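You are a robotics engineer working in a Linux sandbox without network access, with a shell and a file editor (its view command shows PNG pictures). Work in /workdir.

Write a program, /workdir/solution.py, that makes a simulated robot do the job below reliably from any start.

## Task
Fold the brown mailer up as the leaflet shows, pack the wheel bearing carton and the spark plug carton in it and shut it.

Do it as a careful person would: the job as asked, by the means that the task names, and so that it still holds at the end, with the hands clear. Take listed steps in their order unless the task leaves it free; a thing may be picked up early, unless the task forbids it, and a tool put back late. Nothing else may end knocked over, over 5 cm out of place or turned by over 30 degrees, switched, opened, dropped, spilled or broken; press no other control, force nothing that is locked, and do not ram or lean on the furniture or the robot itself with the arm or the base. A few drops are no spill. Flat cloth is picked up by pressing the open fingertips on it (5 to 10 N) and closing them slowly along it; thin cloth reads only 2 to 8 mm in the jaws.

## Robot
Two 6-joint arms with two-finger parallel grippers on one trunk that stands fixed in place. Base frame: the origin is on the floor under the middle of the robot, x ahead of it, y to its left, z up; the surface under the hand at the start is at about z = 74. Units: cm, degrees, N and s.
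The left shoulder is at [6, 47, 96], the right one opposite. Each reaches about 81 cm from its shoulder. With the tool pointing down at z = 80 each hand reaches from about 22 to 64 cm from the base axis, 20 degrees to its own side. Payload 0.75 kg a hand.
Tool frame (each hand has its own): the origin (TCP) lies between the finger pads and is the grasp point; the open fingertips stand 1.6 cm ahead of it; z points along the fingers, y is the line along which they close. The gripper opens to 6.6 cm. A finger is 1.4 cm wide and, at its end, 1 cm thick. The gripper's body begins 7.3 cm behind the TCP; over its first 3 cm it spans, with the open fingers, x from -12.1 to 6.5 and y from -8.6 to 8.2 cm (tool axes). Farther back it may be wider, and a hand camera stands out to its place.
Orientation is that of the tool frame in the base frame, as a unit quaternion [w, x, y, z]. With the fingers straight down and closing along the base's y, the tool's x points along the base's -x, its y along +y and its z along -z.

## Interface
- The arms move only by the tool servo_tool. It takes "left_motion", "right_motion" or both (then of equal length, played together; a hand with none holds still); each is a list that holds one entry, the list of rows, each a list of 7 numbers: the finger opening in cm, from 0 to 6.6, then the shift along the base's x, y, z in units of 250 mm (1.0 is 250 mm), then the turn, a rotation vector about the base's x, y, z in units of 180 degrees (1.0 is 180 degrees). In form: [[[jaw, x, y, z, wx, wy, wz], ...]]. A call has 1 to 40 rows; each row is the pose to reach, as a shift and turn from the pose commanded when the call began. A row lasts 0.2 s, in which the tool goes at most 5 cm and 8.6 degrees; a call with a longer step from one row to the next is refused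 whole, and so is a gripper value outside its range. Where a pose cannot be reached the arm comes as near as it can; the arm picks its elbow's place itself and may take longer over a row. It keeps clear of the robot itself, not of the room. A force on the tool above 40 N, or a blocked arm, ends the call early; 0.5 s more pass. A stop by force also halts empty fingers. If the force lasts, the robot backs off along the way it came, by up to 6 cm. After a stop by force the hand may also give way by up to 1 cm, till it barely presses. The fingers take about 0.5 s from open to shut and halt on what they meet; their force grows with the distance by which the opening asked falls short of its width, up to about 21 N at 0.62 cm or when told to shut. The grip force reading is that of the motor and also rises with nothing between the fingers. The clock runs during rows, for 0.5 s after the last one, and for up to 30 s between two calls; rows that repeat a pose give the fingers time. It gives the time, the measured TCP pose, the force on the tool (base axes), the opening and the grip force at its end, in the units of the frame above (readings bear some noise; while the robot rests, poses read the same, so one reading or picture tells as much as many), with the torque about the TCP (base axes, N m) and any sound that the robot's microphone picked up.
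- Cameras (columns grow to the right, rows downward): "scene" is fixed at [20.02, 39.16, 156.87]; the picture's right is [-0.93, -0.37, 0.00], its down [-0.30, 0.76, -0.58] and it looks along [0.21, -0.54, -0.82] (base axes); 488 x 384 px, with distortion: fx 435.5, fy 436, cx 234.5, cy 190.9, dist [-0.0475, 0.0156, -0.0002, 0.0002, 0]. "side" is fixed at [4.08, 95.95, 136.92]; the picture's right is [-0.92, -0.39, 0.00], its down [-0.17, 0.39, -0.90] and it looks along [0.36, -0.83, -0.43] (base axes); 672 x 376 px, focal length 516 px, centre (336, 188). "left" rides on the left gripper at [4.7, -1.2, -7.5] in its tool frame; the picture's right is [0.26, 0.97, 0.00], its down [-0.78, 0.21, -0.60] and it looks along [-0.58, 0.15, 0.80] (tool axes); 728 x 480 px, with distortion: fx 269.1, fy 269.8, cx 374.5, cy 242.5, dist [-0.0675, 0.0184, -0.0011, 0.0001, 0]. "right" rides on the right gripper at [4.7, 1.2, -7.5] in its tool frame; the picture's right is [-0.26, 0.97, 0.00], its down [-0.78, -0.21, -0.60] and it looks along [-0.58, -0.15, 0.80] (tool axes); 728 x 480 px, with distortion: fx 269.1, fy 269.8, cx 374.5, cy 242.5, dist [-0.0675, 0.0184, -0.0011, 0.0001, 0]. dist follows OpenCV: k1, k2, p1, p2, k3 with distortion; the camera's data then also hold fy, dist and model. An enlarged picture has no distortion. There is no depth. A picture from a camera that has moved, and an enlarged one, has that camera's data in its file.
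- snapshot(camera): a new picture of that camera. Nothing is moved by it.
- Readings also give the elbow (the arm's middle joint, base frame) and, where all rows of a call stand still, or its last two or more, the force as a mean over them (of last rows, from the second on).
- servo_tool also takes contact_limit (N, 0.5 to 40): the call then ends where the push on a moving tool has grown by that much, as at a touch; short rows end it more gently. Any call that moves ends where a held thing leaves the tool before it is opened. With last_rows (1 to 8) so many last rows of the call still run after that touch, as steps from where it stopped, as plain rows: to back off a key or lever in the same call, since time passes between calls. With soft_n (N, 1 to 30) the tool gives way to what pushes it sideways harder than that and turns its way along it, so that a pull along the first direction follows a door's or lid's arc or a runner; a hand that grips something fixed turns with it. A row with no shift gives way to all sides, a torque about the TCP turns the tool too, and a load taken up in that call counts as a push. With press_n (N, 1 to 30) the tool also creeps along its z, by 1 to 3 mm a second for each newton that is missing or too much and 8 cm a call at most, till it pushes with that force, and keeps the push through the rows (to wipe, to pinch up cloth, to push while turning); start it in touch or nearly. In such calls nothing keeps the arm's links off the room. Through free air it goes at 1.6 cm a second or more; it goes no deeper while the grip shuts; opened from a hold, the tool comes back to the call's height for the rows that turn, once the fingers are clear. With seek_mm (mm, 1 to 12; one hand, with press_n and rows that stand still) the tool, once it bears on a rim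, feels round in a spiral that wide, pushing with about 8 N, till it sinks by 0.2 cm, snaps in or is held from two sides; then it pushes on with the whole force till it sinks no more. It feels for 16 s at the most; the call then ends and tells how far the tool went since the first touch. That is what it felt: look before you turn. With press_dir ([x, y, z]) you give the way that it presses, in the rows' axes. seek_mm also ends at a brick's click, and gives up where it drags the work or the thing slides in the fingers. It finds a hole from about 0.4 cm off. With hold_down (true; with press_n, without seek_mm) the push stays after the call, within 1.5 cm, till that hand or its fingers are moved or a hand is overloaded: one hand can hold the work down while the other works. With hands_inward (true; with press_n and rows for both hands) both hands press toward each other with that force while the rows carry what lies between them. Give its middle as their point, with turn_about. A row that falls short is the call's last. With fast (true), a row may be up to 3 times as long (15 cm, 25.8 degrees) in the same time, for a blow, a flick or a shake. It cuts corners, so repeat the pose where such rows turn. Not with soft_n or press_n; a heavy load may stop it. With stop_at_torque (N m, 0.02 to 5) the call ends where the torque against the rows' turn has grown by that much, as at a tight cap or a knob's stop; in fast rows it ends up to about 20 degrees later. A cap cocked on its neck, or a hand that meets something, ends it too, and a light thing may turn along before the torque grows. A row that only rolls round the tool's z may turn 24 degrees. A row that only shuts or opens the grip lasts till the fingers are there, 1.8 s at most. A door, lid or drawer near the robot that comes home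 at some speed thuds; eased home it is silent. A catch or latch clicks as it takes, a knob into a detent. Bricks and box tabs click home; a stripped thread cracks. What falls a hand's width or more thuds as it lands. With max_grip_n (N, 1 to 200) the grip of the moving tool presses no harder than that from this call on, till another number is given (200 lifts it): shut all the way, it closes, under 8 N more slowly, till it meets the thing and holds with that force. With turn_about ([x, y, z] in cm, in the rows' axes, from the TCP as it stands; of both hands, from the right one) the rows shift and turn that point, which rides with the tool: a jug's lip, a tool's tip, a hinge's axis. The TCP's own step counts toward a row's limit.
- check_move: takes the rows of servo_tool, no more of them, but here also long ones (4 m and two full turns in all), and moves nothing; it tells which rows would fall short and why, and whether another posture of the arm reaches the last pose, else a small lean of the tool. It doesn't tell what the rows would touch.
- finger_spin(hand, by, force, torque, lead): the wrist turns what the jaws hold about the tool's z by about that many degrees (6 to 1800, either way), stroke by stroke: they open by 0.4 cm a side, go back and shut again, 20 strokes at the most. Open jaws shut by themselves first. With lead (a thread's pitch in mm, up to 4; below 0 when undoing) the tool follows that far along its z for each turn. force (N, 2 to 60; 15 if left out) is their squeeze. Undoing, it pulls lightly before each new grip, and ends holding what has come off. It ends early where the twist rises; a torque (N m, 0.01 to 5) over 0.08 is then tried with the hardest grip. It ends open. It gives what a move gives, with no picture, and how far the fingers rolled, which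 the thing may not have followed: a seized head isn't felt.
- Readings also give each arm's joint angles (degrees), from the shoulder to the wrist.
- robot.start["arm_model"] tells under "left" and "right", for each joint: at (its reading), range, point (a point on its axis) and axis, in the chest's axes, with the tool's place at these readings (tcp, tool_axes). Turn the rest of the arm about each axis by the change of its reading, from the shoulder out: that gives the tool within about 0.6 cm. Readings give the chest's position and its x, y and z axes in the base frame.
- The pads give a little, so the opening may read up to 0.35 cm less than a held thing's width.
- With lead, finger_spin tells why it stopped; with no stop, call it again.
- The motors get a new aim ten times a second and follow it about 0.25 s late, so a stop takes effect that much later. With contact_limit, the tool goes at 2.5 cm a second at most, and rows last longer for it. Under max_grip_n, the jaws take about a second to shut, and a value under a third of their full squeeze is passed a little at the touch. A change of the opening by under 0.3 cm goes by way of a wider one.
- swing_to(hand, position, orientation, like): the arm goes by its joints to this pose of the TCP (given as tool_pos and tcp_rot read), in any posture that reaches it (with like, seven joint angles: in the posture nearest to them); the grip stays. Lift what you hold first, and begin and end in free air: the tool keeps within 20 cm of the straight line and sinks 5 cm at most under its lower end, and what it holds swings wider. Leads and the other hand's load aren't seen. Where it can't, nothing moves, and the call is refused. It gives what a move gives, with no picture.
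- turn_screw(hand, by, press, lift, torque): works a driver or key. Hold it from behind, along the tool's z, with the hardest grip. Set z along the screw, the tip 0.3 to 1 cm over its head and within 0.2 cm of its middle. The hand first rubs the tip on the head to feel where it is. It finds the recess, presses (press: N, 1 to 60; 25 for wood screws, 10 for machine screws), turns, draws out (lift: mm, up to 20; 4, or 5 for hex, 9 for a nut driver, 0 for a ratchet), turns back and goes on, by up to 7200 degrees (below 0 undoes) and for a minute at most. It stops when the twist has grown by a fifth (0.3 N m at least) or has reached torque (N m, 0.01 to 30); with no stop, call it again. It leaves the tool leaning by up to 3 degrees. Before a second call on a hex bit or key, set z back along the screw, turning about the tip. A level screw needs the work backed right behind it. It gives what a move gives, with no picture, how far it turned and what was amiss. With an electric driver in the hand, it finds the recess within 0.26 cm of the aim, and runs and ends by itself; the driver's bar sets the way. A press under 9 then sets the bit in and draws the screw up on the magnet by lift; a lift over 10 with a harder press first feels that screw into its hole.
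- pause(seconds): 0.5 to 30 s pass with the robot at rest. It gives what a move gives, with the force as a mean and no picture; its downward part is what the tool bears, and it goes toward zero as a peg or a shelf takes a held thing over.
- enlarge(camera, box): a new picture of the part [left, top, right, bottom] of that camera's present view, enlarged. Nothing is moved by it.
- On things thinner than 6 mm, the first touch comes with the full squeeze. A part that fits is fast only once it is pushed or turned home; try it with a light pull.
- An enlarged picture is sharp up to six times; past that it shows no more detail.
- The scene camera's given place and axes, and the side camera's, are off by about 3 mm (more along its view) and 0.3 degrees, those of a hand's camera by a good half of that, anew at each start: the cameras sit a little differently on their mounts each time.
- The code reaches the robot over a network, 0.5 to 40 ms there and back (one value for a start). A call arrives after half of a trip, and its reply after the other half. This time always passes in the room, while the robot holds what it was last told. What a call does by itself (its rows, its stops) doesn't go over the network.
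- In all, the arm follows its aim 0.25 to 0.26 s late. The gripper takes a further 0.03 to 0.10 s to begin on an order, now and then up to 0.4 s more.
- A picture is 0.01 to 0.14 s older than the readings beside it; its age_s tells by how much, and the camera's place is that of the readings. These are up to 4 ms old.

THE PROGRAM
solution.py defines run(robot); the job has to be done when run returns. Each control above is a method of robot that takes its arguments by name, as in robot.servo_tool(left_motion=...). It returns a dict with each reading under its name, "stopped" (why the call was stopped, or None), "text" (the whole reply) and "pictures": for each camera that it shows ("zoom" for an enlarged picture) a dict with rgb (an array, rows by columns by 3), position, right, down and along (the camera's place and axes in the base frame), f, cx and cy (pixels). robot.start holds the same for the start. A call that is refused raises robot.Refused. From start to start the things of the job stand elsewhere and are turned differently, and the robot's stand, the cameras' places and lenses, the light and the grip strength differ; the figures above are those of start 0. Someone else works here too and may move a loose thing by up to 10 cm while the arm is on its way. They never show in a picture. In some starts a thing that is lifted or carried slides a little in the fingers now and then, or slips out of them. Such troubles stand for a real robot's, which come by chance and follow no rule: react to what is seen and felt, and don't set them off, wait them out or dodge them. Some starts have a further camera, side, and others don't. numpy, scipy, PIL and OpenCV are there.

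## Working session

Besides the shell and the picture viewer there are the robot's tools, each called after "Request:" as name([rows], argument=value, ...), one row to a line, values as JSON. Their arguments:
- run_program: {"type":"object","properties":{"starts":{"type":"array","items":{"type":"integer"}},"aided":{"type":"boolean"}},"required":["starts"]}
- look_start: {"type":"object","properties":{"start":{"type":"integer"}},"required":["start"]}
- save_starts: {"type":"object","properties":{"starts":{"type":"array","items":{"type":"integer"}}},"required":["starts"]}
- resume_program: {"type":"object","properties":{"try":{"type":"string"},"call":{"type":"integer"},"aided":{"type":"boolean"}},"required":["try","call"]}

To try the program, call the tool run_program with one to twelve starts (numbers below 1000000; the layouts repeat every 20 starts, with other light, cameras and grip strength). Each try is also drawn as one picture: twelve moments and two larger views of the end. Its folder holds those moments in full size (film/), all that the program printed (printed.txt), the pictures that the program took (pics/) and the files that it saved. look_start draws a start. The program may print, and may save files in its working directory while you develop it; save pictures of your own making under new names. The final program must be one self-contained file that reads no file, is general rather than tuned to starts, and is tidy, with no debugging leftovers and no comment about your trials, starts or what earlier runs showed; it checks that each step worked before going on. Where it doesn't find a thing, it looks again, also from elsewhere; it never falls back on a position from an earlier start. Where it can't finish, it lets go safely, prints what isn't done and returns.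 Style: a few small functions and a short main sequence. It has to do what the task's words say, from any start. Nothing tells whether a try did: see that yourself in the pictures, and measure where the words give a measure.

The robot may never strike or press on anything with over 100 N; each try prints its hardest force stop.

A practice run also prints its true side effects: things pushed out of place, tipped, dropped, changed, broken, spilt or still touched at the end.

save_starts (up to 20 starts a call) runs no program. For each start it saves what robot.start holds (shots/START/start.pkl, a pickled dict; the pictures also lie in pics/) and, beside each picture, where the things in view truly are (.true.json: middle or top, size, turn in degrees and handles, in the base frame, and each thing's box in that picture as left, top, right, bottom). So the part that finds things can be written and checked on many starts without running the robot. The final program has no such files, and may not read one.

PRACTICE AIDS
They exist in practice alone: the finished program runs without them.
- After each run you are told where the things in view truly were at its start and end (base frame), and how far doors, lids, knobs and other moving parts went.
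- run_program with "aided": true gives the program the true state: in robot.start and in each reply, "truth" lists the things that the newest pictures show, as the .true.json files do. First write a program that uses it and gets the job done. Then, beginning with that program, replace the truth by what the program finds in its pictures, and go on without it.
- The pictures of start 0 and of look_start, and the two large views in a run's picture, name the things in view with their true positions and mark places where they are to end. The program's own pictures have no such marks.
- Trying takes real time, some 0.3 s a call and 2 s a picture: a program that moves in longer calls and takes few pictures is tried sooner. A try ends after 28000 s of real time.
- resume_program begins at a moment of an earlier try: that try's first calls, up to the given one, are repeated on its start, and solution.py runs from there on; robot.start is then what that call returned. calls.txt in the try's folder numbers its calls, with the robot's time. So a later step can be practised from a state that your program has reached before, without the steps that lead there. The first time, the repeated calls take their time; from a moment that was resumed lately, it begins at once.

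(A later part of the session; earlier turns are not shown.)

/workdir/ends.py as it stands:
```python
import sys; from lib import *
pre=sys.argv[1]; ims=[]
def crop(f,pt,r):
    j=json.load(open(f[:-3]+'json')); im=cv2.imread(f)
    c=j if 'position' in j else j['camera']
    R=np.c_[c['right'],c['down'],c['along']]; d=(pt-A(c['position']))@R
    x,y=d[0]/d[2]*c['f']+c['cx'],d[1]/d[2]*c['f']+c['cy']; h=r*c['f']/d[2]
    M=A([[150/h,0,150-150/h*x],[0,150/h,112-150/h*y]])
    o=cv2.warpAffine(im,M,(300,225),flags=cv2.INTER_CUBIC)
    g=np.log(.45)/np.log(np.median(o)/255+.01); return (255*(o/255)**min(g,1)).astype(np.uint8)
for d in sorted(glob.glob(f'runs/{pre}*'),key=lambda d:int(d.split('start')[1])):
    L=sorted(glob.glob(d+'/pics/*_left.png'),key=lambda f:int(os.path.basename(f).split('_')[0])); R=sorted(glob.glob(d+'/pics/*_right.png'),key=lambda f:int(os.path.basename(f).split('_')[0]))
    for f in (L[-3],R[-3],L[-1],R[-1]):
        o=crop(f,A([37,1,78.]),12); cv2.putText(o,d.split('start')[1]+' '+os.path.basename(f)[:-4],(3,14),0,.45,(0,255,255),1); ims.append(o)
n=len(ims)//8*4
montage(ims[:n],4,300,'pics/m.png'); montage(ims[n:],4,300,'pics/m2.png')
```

Request:
run_program(starts=[90,91,92,93,94,95,96,97,98,99])

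```text
start 90: the program ran to its end; ended at 1419 s after 728 calls; force stops 0; side effects: none; picture: runs/064_start90/film.png
truly, at the start (base frame, cm): brown mailer middle [36.8, 2.5, 74.1], turned 112.0 degrees; wheel bearing carton middle [51.7, -25.5, 74.8], turned 101.0 degrees; brown mailer inside top [36.4, 2.3, 74.2], turned 112.0 degrees; spark plug carton middle [45.1, -29.8, 75.0], turned -110.0 degrees; brown mailer back wall middle [29.8, -0.3, 74.1], turned to -0.0 degrees (shut 90.0, open 0.0); brown mailer left inner wall middle [43.5, -14.0, 74.1], turned to -0.0 degrees (shut 90.0, open 0.0); brown mailer front wall middle [43.7, 5.3, 74.1], turned to 0.0 degrees (shut 90.0, open 0.0); brown mailer right outer wall middle [32.4, 13.2, 74.1], turned to -0.0 degrees (shut 90.0, open 0.0); brown mailer right back ear middle [26.1, 9.3, 74.1], turned to 0.0 degrees (shut 90.0, open 0.0); brown mailer left wall top middle [42.3, -11.1, 74.1], turned to -0.0 degrees (shut 90.0, open 0.0); brown mailer right front ear middle [39.7, 14.8, 74.1], turned to -0.0 degrees (shut 90.0, open 0.0); brown mailer left outer wall middle [41.1, -8.2, 74.1], turned to -0.0 degrees (shut 90.0, open 0.0); brown mailer left back ear middle [33.8, -9.8, 74.1], turned to 0.0 degrees (shut 90.0, open 0.0); brown mailer right wall top middle [31.2, 16.1, 74.1], turned to -0.0 degrees (shut 90.0, open 0.0); brown mailer lid middle [22.9, -3.1, 74.1], turned to -0.0 degrees (shut 90.0, open 0.0); brown mailer left front ear middle [47.5, -4.3, 74.1], turned to -0.0 degrees (shut 90.0, open 0.0)
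truly, at the end (base frame, cm): brown mailer middle [38.9, 1.5, 74.1], turned -89.0 degrees; wheel bearing carton middle [38.4, -2.9, 75.0], turned -89.0 degrees; brown mailer inside top [39.3, 1.6, 74.2], turned -89.0 degrees; spark plug carton middle [40.6, 3.9, 75.2], turned -84.0 degrees; brown mailer left wall top middle [38.8, 9.9, 80.0], turned to 91.3 degrees (shut 90.0, open 0.0); brown mailer right wall top middle [39.1, -6.8, 80.0], turned to 90.8 degrees (shut 90.0, open 0.0); brown mailer left outer wall middle [38.8, 10.1, 77.1], turned to 89.5 degrees (shut 90.0, open 0.0); brown mailer left lid wing middle [38.9, 9.2, 77.6], turned to 92.4 degrees (shut 90.0, open 0.0); brown mailer left front ear middle [36.1, 9.9, 76.9], turned to 89.4 degrees (shut 90.0, open 0.0); brown mailer left inner wall middle [38.8, 9.6, 77.1], turned to 88.0 degrees (shut 90.0, open 0.0); brown mailer left back ear middle [41.3, 10.0, 76.8], turned to 89.4 degrees (shut 90.0, open 0.0); brown mailer right front ear middle [36.4, -6.9, 76.9], turned to 89.4 degrees (shut 90.0, open 0.0); brown mailer right outer wall middle [39.1, -7.1, 77.1], turned to 89.5 degrees (shut 90.0, open 0.0); brown mailer right lid wing middle [39.1, -6.1, 77.6], turned to 92.5 degrees (shut 90.0, open 0.0); brown mailer right inner wall middle [39.1, -6.5, 77.1], turned to 88.5 degrees (shut 90.0, open 0.0); brown mailer right back ear middle [41.7, -6.8, 76.8], turned to 89.4 degrees (shut 90.0, open 0.0)
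truly, parts that move: brown mailer back wall turns from 90 (shut) to 0 (open) degrees: -0 at the start, -0.6 to 152.7 on the way, 91.1 at the end; brown mailer left inner wall turns from 90 (shut) to 0 (open) degrees: -0 at the start, -0 to 107.5 on the way, 88 at the end; brown mailer front wall turns from 90 (shut) to 0 (open) degrees: 0 at the start, -0.4 to 142.1 on the way, 89.2 at the end; brown mailer right outer wall turns from 90 (shut) to 0 (open) degrees: -0 at the start, -1.7 to 90.4 on the way, 89.5 at the end; brown mailer right back ear turns from 90 (shut) to 0 (open) degrees: 0 at the start, -13.4 to 137.6 on the way, 89.4 at the end; brown mailer left wall top turns from 90 (shut) to 0 (open) degrees: -0 at the start, -0 to 96.7 on the way, 91.3 at the end; brown mailer right front ear turns from 90 (shut) to 0 (open) degrees: -0 at the start, -5.6 to 140.1 on the way, 89.4 at the end; brown mailer left outer wall turns from 90 (shut) to 0 (open) degrees: -0 at the start, -1.2 to 90.3 on the way, 89.5 at the end
set aside wheel bearing carton: the carton is not in the fingers
The mailer is packed and shut.

start 91: the program ran to its end; ended at 1248 s after 672 calls; force stops 0; side effects: none; picture: runs/064_start91/film.png
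truly, at the start (base frame, cm): brown mailer middle [33.5, 6.5, 74.1], turned -157.0 degrees; wheel bearing carton middle [52.8, -19.2, 74.8], turned -123.0 degrees; brown mailer inside top [33.6, 6.1, 74.2], turned -157.0 degrees; spark plug carton middle [22.8, -23.7, 75.0], turned -111.0 degrees; brown mailer tuck flap middle [42.2, -13.8, 74.1], turned to -0.0 degrees (shut 90.0, open 0.0); brown mailer right lid wing middle [30.3, -11.2, 74.1], turned to 0.0 degrees (shut 90.0, open 0.0); brown mailer front wall middle [30.5, 13.4, 74.1], turned to 0.0 degrees (shut 90.0, open 0.0); brown mailer left front ear middle [40.0, 17.3, 74.1], turned to -0.0 degrees (shut 90.0, open 0.0); brown mailer back wall middle [36.4, -0.4, 74.1], turned to -0.0 degrees (shut 90.0, open 0.0); brown mailer left outer wall middle [44.1, 11.1, 74.1], turned to -0.0 degrees (shut 90.0, open 0.0); brown mailer lid middle [39.4, -7.3, 74.1], turned to -0.0 degrees (shut 90.0, open 0.0); brown mailer right front ear middle [21.1, 9.2, 74.1], turned to -0.0 degrees (shut 90.0, open 0.0); brown mailer left back ear middle [45.8, 3.8, 74.1], turned to 0.0 degrees (shut 90.0, open 0.0); brown mailer left wall top middle [47.0, 12.3, 74.1], turned to -0.0 degrees (shut 90.0, open 0.0); brown mailer right outer wall middle [22.8, 2.0, 74.1], turned to -0.0 degrees (shut 90.0, open 0.0); brown mailer right back ear middle [26.9, -4.3, 74.1], turned to 0.0 degrees (shut 90.0, open 0.0)
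truly, at the end (base frame, cm): brown mailer middle [38.0, 1.1, 74.1], turned -90.0 degrees; wheel bearing carton middle [37.8, -3.1, 75.0], turned -1.0 degrees; brown mailer inside top [38.4, 1.1, 74.2], turned -90.0 degrees; spark plug carton middle [40.2, 3.5, 75.2], turned -83.0 degrees; brown mailer left wall top middle [38.0, 9.5, 80.0], turned to 86.1 degrees (shut 90.0, open 0.0); brown mailer right wall top middle [38.0, -7.2, 80.0], turned to 85.7 degrees (shut 90.0, open 0.0); brown mailer left outer wall middle [38.0, 9.7, 77.1], turned to 89.5 degrees (shut 90.0, open 0.0); brown mailer left lid wing middle [38.1, 8.8, 77.6], turned to 91.9 degrees (shut 90.0, open 0.0); brown mailer left front ear middle [35.3, 9.5, 76.9], turned to 89.4 degrees (shut 90.0, open 0.0); brown mailer left inner wall middle [38.0, 9.2, 77.2], turned to 93.2 degrees (shut 90.0, open 0.0); brown mailer left back ear middle [40.6, 9.5, 76.8], turned to 89.4 degrees (shut 90.0, open 0.0); brown mailer right outer wall middle [38.0, -7.5, 77.1], turned to 89.5 degrees (shut 90.0, open 0.0); brown mailer right front ear middle [35.3, -7.2, 76.9], turned to 89.4 degrees (shut 90.0, open 0.0); brown mailer right lid wing middle [38.1, -6.6, 77.6], turned to 90.4 degrees (shut 90.0, open 0.0); brown mailer right inner wall middle [38.0, -6.9, 77.2], turned to 93.5 degrees (shut 90.0, open 0.0); brown mailer right back ear middle [40.5, -7.2, 76.8], turned to 89.4 degrees (shut 90.0, open 0.0)
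truly, parts that move: brown mailer tuck flap turns from 90 (shut) to 0 (open) degrees: -0 at the start, -3.4 to 114.5 on the way, 87.9 at the end; brown mailer right lid wing turns from 90 (shut) to 0 (open) degrees: 0 at the start, -11.8 to 160.2 on the way, 90.4 at the end; brown mailer front wall turns from 90 (shut) to 0 (open) degrees: 0 at the start, 0 to 141.8 on the way, 89.2 at the end; brown mailer left front ear turns from 90 (shut) to 0 (open) degrees: -0 at the start, -4.2 to 143.5 on the way, 89.4 at the end; brown mailer back wall turns from 90 (shut) to 0 (open) degrees: -0 at the start, -0.5 to 151.6 on the way, 91 at the end; brown mailer left outer wall turns from 90 (shut) to 0 (open) degrees: -0 at the start, -1.6 to 90.4 on the way, 89.5 at the end; brown mailer lid turns from 90 (shut) to 0 (open) degrees: -0 at the start, -1.4 to 91.6 on the way, 91.6 at the end; brown mailer right front ear turns from 90 (shut) to 0 (open) degrees: -0 at the start, -5.2 to 139.8 on the way, 89.4 at the end
The mailer is packed and shut.

start 92: the program ran to its end; ended at 1219 s after 664 calls; force stops 0; side effects: none; picture: runs/064_start92/film.png
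truly, at the start (base frame, cm): brown mailer middle [33.4, 6.1, 74.1], turned -133.0 degrees; wheel bearing carton middle [47.1, -28.4, 74.8], turned -30.0 degrees; brown mailer inside top [33.7, 5.8, 74.2], turned -133.0 degrees; spark plug carton middle [28.2, -21.7, 75.0], turned 159.0 degrees; brown mailer front wall middle [27.9, 11.2, 74.1], turned to 0.0 degrees (shut 90.0, open 0.0); brown mailer left front ear middle [35.0, 18.7, 74.1], turned to -0.0 degrees (shut 90.0, open 0.0); brown mailer left outer wall middle [41.2, 14.6, 74.1], turned to -0.0 degrees (shut 90.0, open 0.0); brown mailer back wall middle [39.0, 1.0, 74.1], turned to -0.0 degrees (shut 90.0, open 0.0); brown mailer left wall top middle [43.4, 16.9, 74.1], turned to -0.0 degrees (shut 90.0, open 0.0); brown mailer right lid wing middle [37.7, -11.4, 74.1], turned to 0.0 degrees (shut 90.0, open 0.0); brown mailer left back ear middle [45.8, 8.7, 74.1], turned to 0.0 degrees (shut 90.0, open 0.0); brown mailer left inner wall middle [45.5, 19.2, 74.1], turned to -0.0 degrees (shut 90.0, open 0.0); brown mailer right front ear middle [21.0, 3.5, 74.1], turned to -0.0 degrees (shut 90.0, open 0.0); brown mailer right outer wall middle [25.6, -2.4, 74.1], turned to -0.0 degrees (shut 90.0, open 0.0); brown mailer right back ear middle [31.8, -6.5, 74.1], turned to 0.0 degrees (shut 90.0, open 0.0); brown mailer lid middle [44.4, -4.1, 74.1], turned to -0.0 degrees (shut 90.0, open 0.0)
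truly, at the end (base frame, cm): brown mailer middle [37.6, 1.2, 74.1], turned -89.0 degrees; wheel bearing carton middle [37.0, -3.2, 75.0], turned 93.0 degrees; brown mailer inside top [38.0, 1.2, 74.2], turned -89.0 degrees; spark plug carton middle [39.6, 3.7, 75.2], turned -88.0 degrees; brown mailer left wall top middle [37.4, 9.6, 80.0], turned to 89.3 degrees (shut 90.0, open 0.0); brown mailer right wall top middle [37.7, -7.2, 80.0], turned to 87.9 degrees (shut 90.0, open 0.0); brown mailer left lid wing middle [37.5, 8.9, 77.6], turned to 90.7 degrees (shut 90.0, open 0.0); brown mailer left outer wall middle [37.4, 9.8, 77.1], turned to 89.5 degrees (shut 90.0, open 0.0); brown mailer left front ear middle [34.8, 9.5, 76.9], turned to 89.4 degrees (shut 90.0, open 0.0); brown mailer left inner wall middle [37.4, 9.3, 77.1], turned to 90.0 degrees (shut 90.0, open 0.0); brown mailer left back ear middle [40.0, 9.6, 76.8], turned to 89.4 degrees (shut 90.0, open 0.0); brown mailer right outer wall middle [37.7, -7.4, 77.1], turned to 89.5 degrees (shut 90.0, open 0.0); brown mailer right lid wing middle [37.8, -6.5, 77.6], turned to 91.0 degrees (shut 90.0, open 0.0); brown mailer right front ear middle [35.1, -7.2, 76.9], turned to 89.4 degrees (shut 90.0, open 0.0); brown mailer right inner wall middle [37.7, -6.9, 77.1], turned to 91.4 degrees (shut 90.0, open 0.0); brown mailer right back ear middle [40.3, -7.1, 76.8], turned to 89.4 degrees (shut 90.0, open 0.0)
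truly, parts that move: brown mailer front wall turns from 90 (shut) to 0 (open) degrees: 0 at the start, 0 to 142 on the way, 89.2 at the end; brown mailer left front ear turns from 90 (shut) to 0 (open) degrees: -0 at the start, -4.5 to 146.3 on the way, 89.4 at the end; brown mailer left outer wall turns from 90 (shut) to 0 (open) degrees: -0 at the start, -1.4 to 90.4 on the way, 89.5 at the end; brown mailer back wall turns from 90 (shut) to 0 (open) degrees: -0 at the start, -0.5 to 152.8 on the way, 91.2 at the end; brown mailer left wall top turns from 90 (shut) to 0 (open) degrees: -0 at the start, -0 to 103.4 on the way, 89.3 at the end; brown mailer right lid wing turns from 90 (shut) to 0 (open) degrees: 0 at the start, -12.3 to 156.6 on the way, 91 at the end; brown mailer left back ear turns from 90 (shut) to 0 (open) degrees: 0 at the start, -27.6 to 140.2 on the way, 89.4 at the end; brown mailer left inner wall turns from 90 (shut) to 0 (open) degrees: -0 at the start, -0.1 to 107.9 on the way, 90 at the end
The mailer is packed and shut.

start 93: the program ran to its end; ended at 1201 s after 665 calls; force stops 0; side effects: none; picture: runs/064_start93/film.png
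truly, at the start (base frame, cm): brown mailer middle [36.0, 2.7, 74.1], turned -107.0 degrees; wheel bearing carton middle [29.5, -20.9, 74.8], turned -135.0 degrees; brown mailer inside top [36.3, 2.6, 74.2], turned -107.0 degrees; spark plug carton middle [46.1, -25.8, 75.0], turned 113.0 degrees; brown mailer left front ear middle [31.9, 14.7, 74.1], turned to -0.0 degrees (shut 90.0, open 0.0); brown mailer left outer wall middle [39.3, 13.8, 74.1], turned to -0.0 degrees (shut 90.0, open 0.0); brown mailer front wall middle [28.8, 4.9, 74.1], turned to 0.0 degrees (shut 90.0, open 0.0); brown mailer left wall top middle [40.2, 16.8, 74.1], turned to -0.0 degrees (shut 90.0, open 0.0); brown mailer left back ear middle [46.0, 10.5, 74.1], turned to 0.0 degrees (shut 90.0, open 0.0); brown mailer left inner wall middle [41.1, 19.8, 74.1], turned to -0.0 degrees (shut 90.0, open 0.0); brown mailer back wall middle [43.2, 0.5, 74.1], turned to -0.0 degrees (shut 90.0, open 0.0); brown mailer right lid wing middle [47.5, -11.1, 74.1], turned to 0.0 degrees (shut 90.0, open 0.0); brown mailer right back ear middle [40.0, -9.3, 74.1], turned to 0.0 degrees (shut 90.0, open 0.0); brown mailer right inner wall middle [30.8, -14.4, 74.1], turned to -0.0 degrees (shut 90.0, open 0.0); brown mailer right wall top middle [31.7, -11.4, 74.1], turned to -0.0 degrees (shut 90.0, open 0.0); brown mailer right front ear middle [25.9, -5.0, 74.1], turned to -0.0 degrees (shut 90.0, open 0.0)
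truly, at the end (base frame, cm): brown mailer middle [37.8, 1.1, 74.1], turned -87.0 degrees; wheel bearing carton middle [37.1, -3.4, 75.0], turned 2.0 degrees; brown mailer inside top [38.2, 1.1, 74.2], turned -87.0 degrees; spark plug carton middle [39.6, 3.7, 75.2], turned 95.0 degrees; brown mailer left wall top middle [37.4, 9.5, 80.0], turned to 90.9 degrees (shut 90.0, open 0.0); brown mailer right wall top middle [38.2, -7.3, 80.0], turned to 87.6 degrees (shut 90.0, open 0.0); brown mailer left outer wall middle [37.4, 9.7, 77.1], turned to 89.5 degrees (shut 90.0, open 0.0); brown mailer left lid wing middle [37.5, 8.7, 77.6], turned to 92.9 degrees (shut 90.0, open 0.0); brown mailer left inner wall middle [37.4, 9.2, 77.1], turned to 88.4 degrees (shut 90.0, open 0.0); brown mailer left front ear middle [34.7, 9.3, 76.9], turned to 89.4 degrees (shut 90.0, open 0.0); brown mailer left back ear middle [40.0, 9.6, 76.8], turned to 89.4 degrees (shut 90.0, open 0.0); brown mailer right outer wall middle [38.2, -7.5, 77.1], turned to 89.5 degrees (shut 90.0, open 0.0); brown mailer right front ear middle [35.5, -7.4, 76.9], turned to 89.4 degrees (shut 90.0, open 0.0); brown mailer right lid wing middle [38.2, -6.6, 77.6], turned to 92.2 degrees (shut 90.0, open 0.0); brown mailer right inner wall middle [38.1, -7.0, 77.1], turned to 91.7 degrees (shut 90.0, open 0.0); brown mailer right back ear middle [40.7, -7.1, 76.8], turned to 89.4 degrees (shut 90.0, open 0.0)
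truly, parts that move: brown mailer left front ear turns from 90 (shut) to 0 (open) degrees: -0 at the start, -4.3 to 140.8 on the way, 89.4 at the end; brown mailer left outer wall turns from 90 (shut) to 0 (open) degrees: -0 at the start, -1.3 to 90.4 on the way, 89.5 at the end; brown mailer front wall turns from 90 (shut) to 0 (open) degrees: 0 at the start, 0 to 141.8 on the way, 89.2 at the end; brown mailer left wall top turns from 90 (shut) to 0 (open) degrees: -0 at the start, -0 to 103.7 on the way, 90.9 at the end; brown mailer left back ear turns from 90 (shut) to 0 (open) degrees: 0 at the start, -27 to 133.9 on the way, 89.4 at the end; brown mailer left inner wall turns from 90 (shut) to 0 (open) degrees: -0 at the start, -0 to 108.3 on the way, 88.4 at the end; brown mailer back wall turns from 90 (shut) to 0 (open) degrees: -0 at the start, -0.4 to 151.7 on the way, 91 at the end; brown mailer right lid wing turns from 90 (shut) to 0 (open) degrees: 0 at the start, -12.5 to 155 on the way, 92.2 at the end
set aside spark plug carton: the carton is not in the fingers
The mailer is packed and shut.

start 94: the program ran to its end; ended at 1251 s after 664 calls; force stops 0; side effects: none; picture: runs/064_start94/film.png
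truly, at the start (base frame, cm): brown mailer middle [33.1, 4.8, 74.1], turned -128.0 degrees; wheel bearing carton middle [49.6, -16.5, 74.9], turned -70.0 degrees; brown mailer inside top [33.4, 4.5, 74.2], turned -128.0 degrees; spark plug carton middle [40.9, -24.7, 75.0], turned 162.0 degrees; brown mailer right lid wing middle [38.7, -12.3, 74.1], turned to 0.0 degrees (shut 90.0, open 0.0); brown mailer right back ear middle [32.5, -7.9, 74.1], turned to 0.0 degrees (shut 90.0, open 0.0); brown mailer right inner wall middle [22.0, -9.2, 74.1], turned to -0.0 degrees (shut 90.0, open 0.0); brown mailer right wall top middle [24.0, -6.8, 74.1], turned to -0.0 degrees (shut 90.0, open 0.0); brown mailer lid middle [44.9, -4.6, 74.1], turned to 0.0 degrees (shut 90.0, open 0.0); brown mailer tuck flap middle [50.4, -9.0, 74.1], turned to -0.0 degrees (shut 90.0, open 0.0); brown mailer right outer wall middle [25.9, -4.3, 74.1], turned to 0.0 degrees (shut 90.0, open 0.0); brown mailer front wall middle [27.2, 9.4, 74.1], turned to -0.0 degrees (shut 90.0, open 0.0); brown mailer back wall middle [39.0, 0.1, 74.1], turned to -0.0 degrees (shut 90.0, open 0.0); brown mailer left front ear middle [33.8, 17.4, 74.1], turned to -0.0 degrees (shut 90.0, open 0.0); brown mailer right front ear middle [20.9, 1.3, 74.1], turned to 0.0 degrees (shut 90.0, open 0.0); brown mailer left outer wall middle [40.3, 13.8, 74.1], turned to -0.0 degrees (shut 90.0, open 0.0)
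truly, at the end (base frame, cm): brown mailer middle [38.1, 0.7, 74.1], turned -89.0 degrees; wheel bearing carton middle [37.3, -3.8, 75.0], turned 89.0 degrees; brown mailer inside top [38.5, 0.7, 74.2], turned -89.0 degrees; spark plug carton middle [39.8, 2.9, 75.2], turned -86.0 degrees; brown mailer left wall top middle [38.0, 9.1, 80.0], turned to 92.9 degrees (shut 90.0, open 0.0); brown mailer right wall top middle [38.2, -7.7, 80.0], turned to 88.5 degrees (shut 90.0, open 0.0); brown mailer left outer wall middle [38.0, 9.3, 77.1], turned to 89.6 degrees (shut 90.0, open 0.0); brown mailer left lid wing middle [38.1, 8.3, 77.6], turned to 93.5 degrees (shut 90.0, open 0.0); brown mailer left front ear middle [35.3, 9.1, 76.9], turned to 89.4 degrees (shut 90.0, open 0.0); brown mailer left inner wall middle [38.0, 8.8, 77.1], turned to 86.4 degrees (shut 90.0, open 0.0); brown mailer left back ear middle [40.5, 9.1, 76.8], turned to 89.4 degrees (shut 90.0, open 0.0); brown mailer right outer wall middle [38.2, -7.9, 77.1], turned to 89.5 degrees (shut 90.0, open 0.0); brown mailer right front ear middle [35.5, -7.7, 76.9], turned to 89.4 degrees (shut 90.0, open 0.0); brown mailer right lid wing middle [38.2, -7.0, 77.6], turned to 91.8 degrees (shut 90.0, open 0.0); brown mailer right inner wall middle [38.2, -7.4, 77.1], turned to 90.8 degrees (shut 90.0, open 0.0); brown mailer right back ear middle [40.7, -7.6, 76.8], turned to 89.4 degrees (shut 90.0, open 0.0)
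truly, parts that move: brown mailer right lid wing turns from 90 (shut) to 0 (open) degrees: 0 at the start, -12.5 to 154.2 on the way, 91.8 at the end; brown mailer right back ear turns from 90 (shut) to 0 (open) degrees: 0 at the start, -11.7 to 144.7 on the way, 89.4 at the end; brown mailer right inner wall turns from 90 (shut) to 0 (open) degrees: -0 at the start, -0 to 107.4 on the way, 90.8 at the end; brown mailer right wall top turns from 90 (shut) to 0 (open) degrees: -0 at the start, -0.3 to 92.4 on the way, 88.5 at the end; brown mailer lid turns from 90 (shut) to 0 (open) degrees: 0 at the start, -1.8 to 92.6 on the way, 91.5 at the end; brown mailer tuck flap turns from 90 (shut) to 0 (open) degrees: -0 at the start, -1.5 to 119 on the way, 88 at the end; brown mailer right outer wall turns from 90 (shut) to 0 (open) degrees: 0 at the start, -2.1 to 90.5 on the way, 89.5 at the end; brown mailer front wall turns from 90 (shut) to 0 (open) degrees: -0 at the start, -0 to 142.3 on the way, 89.2 at the end
The mailer is packed and shut.

start 95: the program ran to its end; ended at 1216 s after 668 calls; force stops 0; side effects: none; picture: runs/064_start95/film.png
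truly, at the start (base frame, cm): brown mailer middle [36.1, -6.1, 74.1], turned -117.0 degrees; wheel bearing carton middle [37.3, -27.7, 74.8], turned -66.0 degrees; brown mailer inside top [36.5, -6.3, 74.2], turned -117.0 degrees; spark plug carton middle [24.8, -29.2, 75.0], turned 75.0 degrees; brown mailer left front ear middle [34.2, 6.5, 74.1], turned to -0.0 degrees (shut 90.0, open 0.0); brown mailer left outer wall middle [41.4, 4.2, 74.1], turned to -0.0 degrees (shut 90.0, open 0.0); brown mailer front wall middle [29.4, -2.7, 74.1], turned to 0.0 degrees (shut 90.0, open 0.0); brown mailer left wall top middle [42.8, 7.1, 74.1], turned to -0.0 degrees (shut 90.0, open 0.0); brown mailer left inner wall middle [44.2, 9.8, 74.1], turned to -0.0 degrees (shut 90.0, open 0.0); brown mailer left back ear middle [47.4, -0.2, 74.1], turned to 0.0 degrees (shut 90.0, open 0.0); brown mailer right inner wall middle [28.1, -22.0, 74.1], turned to -0.0 degrees (shut 90.0, open 0.0); brown mailer back wall middle [42.9, -9.5, 74.1], turned to -0.0 degrees (shut 90.0, open 0.0); brown mailer right wall top middle [29.5, -19.2, 74.1], turned to -0.0 degrees (shut 90.0, open 0.0); brown mailer right front ear middle [24.9, -12.0, 74.1], turned to -0.0 degrees (shut 90.0, open 0.0); brown mailer right outer wall middle [30.9, -16.4, 74.1], turned to -0.0 degrees (shut 90.0, open 0.0); brown mailer right back ear middle [38.0, -18.6, 74.1], turned to 0.0 degrees (shut 90.0, open 0.0)
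truly, at the end (base frame, cm): brown mailer middle [37.4, 1.0, 74.1], turned -89.0 degrees; wheel bearing carton middle [36.8, -3.3, 75.0], turned 93.0 degrees; brown mailer inside top [37.8, 1.0, 74.2], turned -89.0 degrees; spark plug carton middle [39.6, 3.5, 75.2], turned 94.0 degrees; brown mailer left wall top middle [37.3, 9.3, 80.0], turned to 88.0 degrees (shut 90.0, open 0.0); brown mailer right wall top middle [37.5, -7.4, 80.0], turned to 86.6 degrees (shut 90.0, open 0.0); brown mailer left outer wall middle [37.2, 9.6, 77.1], turned to 89.5 degrees (shut 90.0, open 0.0); brown mailer left lid wing middle [37.3, 8.6, 77.6], turned to 93.7 degrees (shut 90.0, open 0.0); brown mailer left front ear middle [34.6, 9.3, 76.9], turned to 89.4 degrees (shut 90.0, open 0.0); brown mailer left inner wall middle [37.3, 9.0, 77.1], turned to 91.3 degrees (shut 90.0, open 0.0); brown mailer left back ear middle [39.8, 9.4, 76.8], turned to 89.4 degrees (shut 90.0, open 0.0); brown mailer right outer wall middle [37.5, -7.6, 77.1], turned to 89.5 degrees (shut 90.0, open 0.0); brown mailer right front ear middle [34.8, -7.4, 76.9], turned to 89.4 degrees (shut 90.0, open 0.0); brown mailer right lid wing middle [37.6, -6.8, 77.6], turned to 91.0 degrees (shut 90.0, open 0.0); brown mailer right inner wall middle [37.5, -7.1, 77.2], turned to 92.7 degrees (shut 90.0, open 0.0); brown mailer right back ear middle [40.1, -7.4, 76.8], turned to 89.4 degrees (shut 90.0, open 0.0)
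truly, parts that move: brown mailer left front ear turns from 90 (shut) to 0 (open) degrees: -0 at the start, -4 to 141.6 on the way, 89.4 at the end; brown mailer left outer wall turns from 90 (shut) to 0 (open) degrees: -0 at the start, -1.2 to 90.3 on the way, 89.5 at the end; brown mailer front wall turns from 90 (shut) to 0 (open) degrees: 0 at the start, 0 to 141.6 on the way, 89.2 at the end; brown mailer left wall top turns from 90 (shut) to 0 (open) degrees: -0 at the start, -0.1 to 102.7 on the way, 88 at the end; brown mailer left inner wall turns from 90 (shut) to 0 (open) degrees: -0 at the start, -0 to 108.1 on the way, 91.3 at the end; brown mailer left back ear turns from 90 (shut) to 0 (open) degrees: 0 at the start, -24 to 138.3 on the way, 89.4 at the end; brown mailer right inner wall turns from 90 (shut) to 0 (open) degrees: -0 at the start, -0.2 to 108.4 on the way, 92.7 at the end; brown mailer back wall turns from 90 (shut) to 0 (open) degrees: -0 at the start, -0.5 to 150.7 on the way, 91 at the end
set aside spark plug carton: stopped in row 10 (right hand): the held thing left the tool; the commanded pose is now the measured one
The mailer is packed and shut.

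start 96: the program ran to its end; ended at 233 s after 212 calls; force stops 0; side effects: none; picture: runs/064_start96/film.png
truly, at the start (base frame, cm): brown mailer middle [39.8, 0.0, 74.1], turned 40.0 degrees; wheel bearing carton middle [50.5, -17.5, 74.8], turned 149.0 degrees; brown mailer inside top [39.6, 0.3, 74.2], turned 40.0 degrees; spark plug carton middle [26.1, -23.6, 75.0], turned -95.0 degrees; brown mailer back wall middle [35.0, 5.8, 74.1], turned to -0.0 degrees (shut 90.0, open 0.0); brown mailer lid middle [30.2, 11.5, 74.1], turned to -0.0 degrees (shut 90.0, open 0.0); brown mailer right back ear middle [43.0, 12.3, 74.1], turned to 0.0 degrees (shut 90.0, open 0.0); brown mailer left front ear middle [36.7, -12.3, 74.1], turned to -0.0 degrees (shut 90.0, open 0.0); brown mailer left back ear middle [27.2, -1.0, 74.1], turned to 0.0 degrees (shut 90.0, open 0.0); brown mailer right lid wing middle [37.7, 17.9, 74.1], turned to 0.0 degrees (shut 90.0, open 0.0); brown mailer left lid wing middle [22.6, 5.1, 74.1], turned to 0.0 degrees (shut 90.0, open 0.0); brown mailer right outer wall middle [48.7, 7.4, 74.1], turned to -0.0 degrees (shut 90.0, open 0.0); brown mailer tuck flap middle [25.6, 16.9, 74.1], turned to -0.0 degrees (shut 90.0, open 0.0); brown mailer left inner wall middle [26.2, -11.5, 74.1], turned to -0.0 degrees (shut 90.0, open 0.0); brown mailer left outer wall middle [31.0, -7.4, 74.1], turned to -0.0 degrees (shut 90.0, open 0.0); brown mailer left wall top middle [28.6, -9.5, 74.1], turned to -0.0 degrees (shut 90.0, open 0.0)
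truly, at the end (base frame, cm): brown mailer middle [39.8, 0.0, 74.1], turned 40.0 degrees; wheel bearing carton middle [55.2, -27.3, 74.8], turned 88.0 degrees; brown mailer inside top [39.6, 0.3, 74.2], turned 40.0 degrees; spark plug carton middle [21.0, -21.3, 75.0], turned -89.0 degrees; brown mailer right lid wing middle [37.7, 17.9, 74.1], turned to 0.0 degrees (shut 90.0, open 0.0); brown mailer left front ear middle [36.7, -12.3, 74.1], turned to -0.0 degrees (shut 90.0, open 0.0); brown mailer tuck flap middle [25.6, 16.9, 74.1], turned to -0.0 degrees (shut 90.0, open 0.0); brown mailer lid middle [30.2, 11.5, 74.1], turned to -0.0 degrees (shut 90.0, open 0.0); brown mailer right back ear middle [43.0, 12.3, 74.1], turned to 0.0 degrees (shut 90.0, open 0.0); brown mailer left inner wall middle [26.2, -11.5, 74.1], turned to -0.0 degrees (shut 90.0, open 0.0); brown mailer left wall top middle [28.6, -9.5, 74.1], turned to -0.0 degrees (shut 90.0, open 0.0); brown mailer left outer wall middle [31.0, -7.4, 74.1], turned to -0.0 degrees (shut 90.0, open 0.0); brown mailer back wall middle [35.0, 5.8, 74.1], turned to -0.0 degrees (shut 90.0, open 0.0); brown mailer front wall middle [44.7, -5.7, 74.1], turned to 0.0 degrees (shut 90.0, open 0.0); brown mailer right outer wall middle [48.7, 7.4, 74.1], turned to -0.0 degrees (shut 90.0, open 0.0); brown mailer right wall top middle [51.1, 9.5, 74.1], turned to -0.0 degrees (shut 90.0, open 0.0)
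truly, parts that move: brown mailer back wall turns from 90 (shut) to 0 (open) degrees: -0 at the start, -0 to -0 on the way, -0 at the end; brown mailer lid turns from 90 (shut) to 0 (open) degrees: -0 at the start, -0 to -0 on the way, -0 at the end; brown mailer right back ear turns from 90 (shut) to 0 (open) degrees: 0 at the start, 0 to 0 on the way, 0 at the end; brown mailer left front ear turns from 90 (shut) to 0 (open) degrees: -0 at the start, -0 to -0 on the way, -0 at the end; brown mailer left back ear turns from 90 (shut) to 0 (open) degrees: 0 at the start, 0 to 0 on the way, 0 at the end; brown mailer right lid wing turns from 90 (shut) to 0 (open) degrees: 0 at the start, 0 to 0 on the way, 0 at the end; brown mailer left lid wing turns from 90 (shut) to 0 (open) degrees: 0 at the start, 0 to 0 on the way, 0 at the end; brown mailer right outer wall turns from 90 (shut) to 0 (open) degrees: -0 at the start, -0 to -0 on the way, -0 at the end
set aside spark plug carton: the carton is not in the fingers
set aside spark plug carton: the carton is not in the fingers
set aside spark plug carton: the carton is not in the fingers
set aside spark plug carton: the carton is not in the fingers
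set aside spark plug carton: the carton is not in the fingers
set aside spark plug carton: the carton is not in the fingers
Not done: set aside spark plug carton, align 0.8, raise front, raise back, fold ear 1 1, fold ear 1 -1, fold ear -1 1, fold ear -1 -1, raise side -1, roll side -1, raise side 1, roll side 1, pack wheel bearing carton, pack spark plug carton, fold tuck -1, fold wing -1, fold wing 1, shut, square front

start 97: the program ran to its end; ended at 1278 s after 738 calls; force stops 0; side effects: none; picture: runs/064_start97/film.png
truly, at the start (base frame, cm): brown mailer middle [42.1, 11.3, 74.1], turned -159.0 degrees; wheel bearing carton middle [41.1, -21.5, 74.8], turned -74.0 degrees; brown mailer inside top [42.3, 11.0, 74.2], turned -159.0 degrees; spark plug carton middle [31.9, -21.0, 75.0], turned -16.0 degrees; brown mailer front wall middle [39.4, 18.4, 74.1], turned to 0.0 degrees (shut 90.0, open 0.0); brown mailer right front ear middle [29.9, 14.5, 74.1], turned to -0.0 degrees (shut 90.0, open 0.0); brown mailer right lid wing middle [38.3, -6.2, 74.1], turned to 0.0 degrees (shut 90.0, open 0.0); brown mailer left front ear middle [49.1, 21.9, 74.1], turned to -0.0 degrees (shut 90.0, open 0.0); brown mailer right outer wall middle [31.4, 7.2, 74.1], turned to -0.0 degrees (shut 90.0, open 0.0); brown mailer right back ear middle [35.2, 0.8, 74.1], turned to 0.0 degrees (shut 90.0, open 0.0); brown mailer right wall top middle [28.4, 6.0, 74.1], turned to -0.0 degrees (shut 90.0, open 0.0); brown mailer back wall middle [44.9, 4.3, 74.1], turned to -0.0 degrees (shut 90.0, open 0.0); brown mailer left outer wall middle [52.9, 15.5, 74.1], turned to -0.0 degrees (shut 90.0, open 0.0); brown mailer right inner wall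 middle [25.5, 4.9, 74.1], turned to -0.0 degrees (shut 90.0, open 0.0); brown mailer left wall top middle [55.9, 16.7, 74.1], turned to -0.0 degrees (shut 90.0, open 0.0); brown mailer tuck flap middle [50.1, -9.3, 74.1], turned to -0.0 degrees (shut 90.0, open 0.0)
truly, at the end (base frame, cm): brown mailer middle [38.3, 0.9, 74.1], turned -88.0 degrees; wheel bearing carton middle [37.8, -3.8, 75.0], turned 91.0 degrees; brown mailer inside top [38.7, 0.9, 74.2], turned -88.0 degrees; spark plug carton middle [40.0, 3.0, 75.2], turned 98.0 degrees; brown mailer left wall top middle [37.9, 9.3, 80.0], turned to 88.2 degrees (shut 90.0, open 0.0); brown mailer right wall top middle [38.6, -7.5, 80.0], turned to 92.7 degrees (shut 90.0, open 0.0); brown mailer left outer wall middle [37.9, 9.5, 77.1], turned to 89.5 degrees (shut 90.0, open 0.0); brown mailer left lid wing middle [38.0, 8.6, 77.6], turned to 91.5 degrees (shut 90.0, open 0.0); brown mailer left front ear middle [35.3, 9.1, 76.9], turned to 89.4 degrees (shut 90.0, open 0.0); brown mailer left inner wall middle [37.9, 9.0, 77.1], turned to 91.0 degrees (shut 90.0, open 0.0); brown mailer left back ear middle [40.5, 9.3, 76.8], turned to 89.4 degrees (shut 90.0, open 0.0); brown mailer right front ear middle [35.9, -7.6, 76.9], turned to 89.4 degrees (shut 90.0, open 0.0); brown mailer right outer wall middle [38.6, -7.7, 77.1], turned to 89.5 degrees (shut 90.0, open 0.0); brown mailer right lid wing middle [38.6, -6.8, 77.6], turned to 92.3 degrees (shut 90.0, open 0.0); brown mailer right inner wall middle [38.6, -7.2, 77.1], turned to 86.6 degrees (shut 90.0, open 0.0); brown mailer right back ear middle [41.1, -7.4, 76.8], turned to 89.4 degrees (shut 90.0, open 0.0)
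truly, parts that move: brown mailer front wall turns from 90 (shut) to 0 (open) degrees: 0 at the start, 0 to 142 on the way, 89.2 at the end; brown mailer right front ear turns from 90 (shut) to 0 (open) degrees: -0 at the start, -5.5 to 142.2 on the way, 89.4 at the end; brown mailer right lid wing turns from 90 (shut) to 0 (open) degrees: 0 at the start, -12.6 to 154.3 on the way, 92.3 at the end; brown mailer left front ear turns from 90 (shut) to 0 (open) degrees: -0 at the start, -4.4 to 145.9 on the way, 89.4 at the end; brown mailer right outer wall turns from 90 (shut) to 0 (open) degrees: -0 at the start, -0.1 to 90.2 on the way, 89.5 at the end; brown mailer right back ear turns from 90 (shut) to 0 (open) degrees: 0 at the start, -13.5 to 140.3 on the way, 89.4 at the end; brown mailer right wall top turns from 90 (shut) to 0 (open) degrees: -0 at the start, -0 to 102.7 on the way, 92.7 at the end; brown mailer back wall turns from 90 (shut) to 0 (open) degrees: -0 at the start, -0.7 to 152.9 on the way, 91.1 at the end
set aside wheel bearing carton: the carton is not in the fingers
set aside wheel bearing carton: stopped in row 6 (right hand): the held thing left the tool; the commanded pose is now the measured one
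The mailer is packed and shut.

start 98: the program ran to its end; ended at 1301 s after 635 calls; force stops 0; side effects: none; picture: runs/064_start98/film.png
truly, at the start (base frame, cm): brown mailer middle [33.3, -0.6, 74.1], turned -94.0 degrees; wheel bearing carton middle [47.2, -22.3, 74.8], turned 144.0 degrees; brown mailer inside top [33.7, -0.7, 74.2], turned -94.0 degrees; spark plug carton middle [37.2, -27.1, 75.0], turned 60.0 degrees; brown mailer front wall middle [25.8, -0.1, 74.1], turned to 0.0 degrees (shut 90.0, open 0.0); brown mailer left front ear middle [26.6, 10.2, 74.1], turned to -0.0 degrees (shut 90.0, open 0.0); brown mailer left outer wall middle [34.0, 10.9, 74.1], turned to -0.0 degrees (shut 90.0, open 0.0); brown mailer left wall top middle [34.2, 14.1, 74.1], turned to -0.0 degrees (shut 90.0, open 0.0); brown mailer left back ear middle [41.3, 9.2, 74.1], turned to 0.0 degrees (shut 90.0, open 0.0); brown mailer back wall middle [40.8, -1.1, 74.1], turned to -0.0 degrees (shut 90.0, open 0.0); brown mailer left inner wall middle [34.5, 17.2, 74.1], turned to -0.0 degrees (shut 90.0, open 0.0); brown mailer right front ear middle [25.2, -10.4, 74.1], turned to -0.0 degrees (shut 90.0, open 0.0); brown mailer right outer wall middle [32.5, -12.1, 74.1], turned to -0.0 degrees (shut 90.0, open 0.0); brown mailer right back ear middle [39.9, -11.4, 74.1], turned to 0.0 degrees (shut 90.0, open 0.0); brown mailer right wall top middle [32.3, -15.3, 74.1], turned to -0.0 degrees (shut 90.0, open 0.0); brown mailer lid middle [48.2, -1.6, 74.1], turned to -0.0 degrees (shut 90.0, open 0.0)
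truly, at the end (base frame, cm): brown mailer middle [38.0, 0.6, 74.1], turned -88.0 degrees; wheel bearing carton middle [37.6, -3.8, 75.0], turned -87.0 degrees; brown mailer inside top [38.4, 0.6, 74.2], turned -88.0 degrees; spark plug carton middle [39.8, 3.0, 75.2], turned 99.0 degrees; brown mailer left wall top middle [37.7, 9.0, 80.0], turned to 92.4 degrees (shut 90.0, open 0.0); brown mailer right wall top middle [38.2, -7.7, 80.0], turned to 91.2 degrees (shut 90.0, open 0.0); brown mailer left outer wall middle [37.7, 9.2, 77.1], turned to 89.5 degrees (shut 90.0, open 0.0); brown mailer left lid wing middle [37.8, 8.3, 77.6], turned to 92.6 degrees (shut 90.0, open 0.0); brown mailer left front ear middle [35.1, 8.9, 76.9], turned to 89.4 degrees (shut 90.0, open 0.0); brown mailer left inner wall middle [37.7, 8.7, 77.1], turned to 86.9 degrees (shut 90.0, open 0.0); brown mailer left back ear middle [40.3, 9.1, 76.8], turned to 89.4 degrees (shut 90.0, open 0.0); brown mailer right front ear middle [35.6, -7.8, 76.9], turned to 89.4 degrees (shut 90.0, open 0.0); brown mailer right outer wall middle [38.2, -8.0, 77.1], turned to 89.5 degrees (shut 90.0, open 0.0); brown mailer right lid wing middle [38.3, -7.0, 77.6], turned to 93.2 degrees (shut 90.0, open 0.0); brown mailer right inner wall middle [38.2, -7.4, 77.1], turned to 88.1 degrees (shut 90.0, open 0.0); brown mailer right back ear middle [40.8, -7.6, 76.8], turned to 89.4 degrees (shut 90.0, open 0.0)
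truly, parts that move: brown mailer front wall turns from 90 (shut) to 0 (open) degrees: 0 at the start, 0 to 141.6 on the way, 89.2 at the end; brown mailer left front ear turns from 90 (shut) to 0 (open) degrees: -0 at the start, -4 to 141.6 on the way, 89.4 at the end; brown mailer left outer wall turns from 90 (shut) to 0 (open) degrees: -0 at the start, -1.3 to 90.4 on the way, 89.5 at the end; brown mailer left wall top turns from 90 (shut) to 0 (open) degrees: -0 at the start, -0 to 103 on the way, 92.4 at the end; brown mailer left back ear turns from 90 (shut) to 0 (open) degrees: 0 at the start, -25 to 146.2 on the way, 89.4 at the end; brown mailer back wall turns from 90 (shut) to 0 (open) degrees: -0 at the start, -0.5 to 151 on the way, 91.1 at the end; brown mailer left inner wall turns from 90 (shut) to 0 (open) degrees: -0 at the start, -0 to 108.3 on the way, 86.9 at the end; brown mailer right front ear turns from 90 (shut) to 0 (open) degrees: -0 at the start, -5.1 to 140.3 on the way, 89.4 at the end
The mailer is packed and shut.

start 99: the program ran to its end; ended at 1297 s after 698 calls; force stops 0; side effects: none; picture: runs/064_start99/film.png
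truly, at the start (base frame, cm): brown mailer middle [31.6, 7.1, 74.1], turned -100.0 degrees; wheel bearing carton middle [42.5, -21.5, 74.8], turned -89.0 degrees; brown mailer inside top [32.0, 7.0, 74.2], turned -100.0 degrees; spark plug carton middle [28.3, -24.4, 75.0], turned 108.0 degrees; brown mailer front wall middle [24.2, 8.4, 74.1], turned to 0.0 degrees (shut 90.0, open 0.0); brown mailer right front ear middle [22.6, -1.8, 74.1], turned to -0.0 degrees (shut 90.0, open 0.0); brown mailer right outer wall middle [29.6, -4.3, 74.1], turned to -0.0 degrees (shut 90.0, open 0.0); brown mailer back wall middle [39.1, 5.7, 74.1], turned to -0.0 degrees (shut 90.0, open 0.0); brown mailer right wall top middle [29.1, -7.4, 74.1], turned to -0.0 degrees (shut 90.0, open 0.0); brown mailer left front ear middle [26.2, 18.5, 74.1], turned to -0.0 degrees (shut 90.0, open 0.0); brown mailer right back ear middle [37.1, -4.4, 74.1], turned to 0.0 degrees (shut 90.0, open 0.0); brown mailer left outer wall middle [33.6, 18.4, 74.1], turned to -0.0 degrees (shut 90.0, open 0.0); brown mailer right inner wall middle [28.5, -10.5, 74.1], turned to -0.0 degrees (shut 90.0, open 0.0); brown mailer left back ear middle [40.7, 15.9, 74.1], turned to 0.0 degrees (shut 90.0, open 0.0); brown mailer left wall top middle [34.2, 21.6, 74.1], turned to -0.0 degrees (shut 90.0, open 0.0); brown mailer lid middle [46.4, 4.4, 74.1], turned to -0.0 degrees (shut 90.0, open 0.0)
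truly, at the end (base frame, cm): brown mailer middle [37.3, 1.4, 74.1], turned -89.0 degrees; wheel bearing carton middle [36.4, -3.0, 75.0], turned 88.0 degrees; brown mailer inside top [37.7, 1.4, 74.2], turned -89.0 degrees; spark plug carton middle [39.2, 3.8, 75.2], turned -84.0 degrees; brown mailer left wall top middle [37.1, 9.8, 80.0], turned to 93.0 degrees (shut 90.0, open 0.0); brown mailer right wall top middle [37.5, -6.9, 80.0], turned to 89.0 degrees (shut 90.0, open 0.0); brown mailer left outer wall middle [37.1, 10.0, 77.1], turned to 89.6 degrees (shut 90.0, open 0.0); brown mailer left lid wing middle [37.1, 9.1, 77.6], turned to 93.1 degrees (shut 90.0, open 0.0); brown mailer left front ear middle [34.4, 9.7, 76.9], turned to 89.4 degrees (shut 90.0, open 0.0); brown mailer left inner wall middle [37.1, 9.5, 77.1], turned to 86.3 degrees (shut 90.0, open 0.0); brown mailer left back ear middle [39.6, 9.8, 76.8], turned to 89.4 degrees (shut 90.0, open 0.0); brown mailer right outer wall middle [37.5, -7.2, 77.1], turned to 89.5 degrees (shut 90.0, open 0.0); brown mailer right front ear middle [34.8, -7.0, 76.9], turned to 89.4 degrees (shut 90.0, open 0.0); brown mailer right lid wing middle [37.5, -6.3, 77.6], turned to 90.7 degrees (shut 90.0, open 0.0); brown mailer right inner wall middle [37.5, -6.7, 77.1], turned to 90.3 degrees (shut 90.0, open 0.0); brown mailer right back ear middle [40.0, -6.9, 76.8], turned to 89.4 degrees (shut 90.0, open 0.0)
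truly, parts that move: brown mailer front wall turns from 90 (shut) to 0 (open) degrees: 0 at the start, 0 to 141.5 on the way, 89.2 at the end; brown mailer right front ear turns from 90 (shut) to 0 (open) degrees: -0 at the start, -4.7 to 145.4 on the way, 89.4 at the end; brown mailer right outer wall turns from 90 (shut) to 0 (open) degrees: -0 at the start, -1.7 to 90.3 on the way, 89.5 at the end; brown mailer back wall turns from 90 (shut) to 0 (open) degrees: -0 at the start, -0.5 to 152 on the way, 91.2 at the end; brown mailer right wall top turns from 90 (shut) to 0 (open) degrees: -0 at the start, -0.1 to 95.1 on the way, 89 at the end; brown mailer left front ear turns from 90 (shut) to 0 (open) degrees: -0 at the start, -3.9 to 143.8 on the way, 89.4 at the end; brown mailer right back ear turns from 90 (shut) to 0 (open) degrees: 0 at the start, -13 to 134.8 on the way, 89.4 at the end; brown mailer left outer wall turns from 90 (shut) to 0 (open) degrees: -0 at the start, -1 to 90.4 on the way, 89.6 at the end
The mailer is packed and shut.
```

```bash
cd /workdir && ls runs | tail -14 && python3 ends.py 064 && ls -la pics/m*.png && wc -l src/*.py solution.py
```

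```text
063_start55
063_start60
063_start62
063_start84
064_start90
064_start91
064_start92
064_start93
064_start94
064_start95
064_start96
064_start97
064_start98
064_start99
-rw-r--r-- 1 agent agent 1462158 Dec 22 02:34 pics/m.png
-rw-r--r-- 1 agent agent 1427992 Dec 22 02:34 pics/m2.png
   218 src/a_geometry.py
   378 src/b_vision.py
   194 src/c_motion.py
    61 src/d_things.py
   667 src/e_steps.py
    62 src/f_main.py
  1561 solution.py
  3141 total
```

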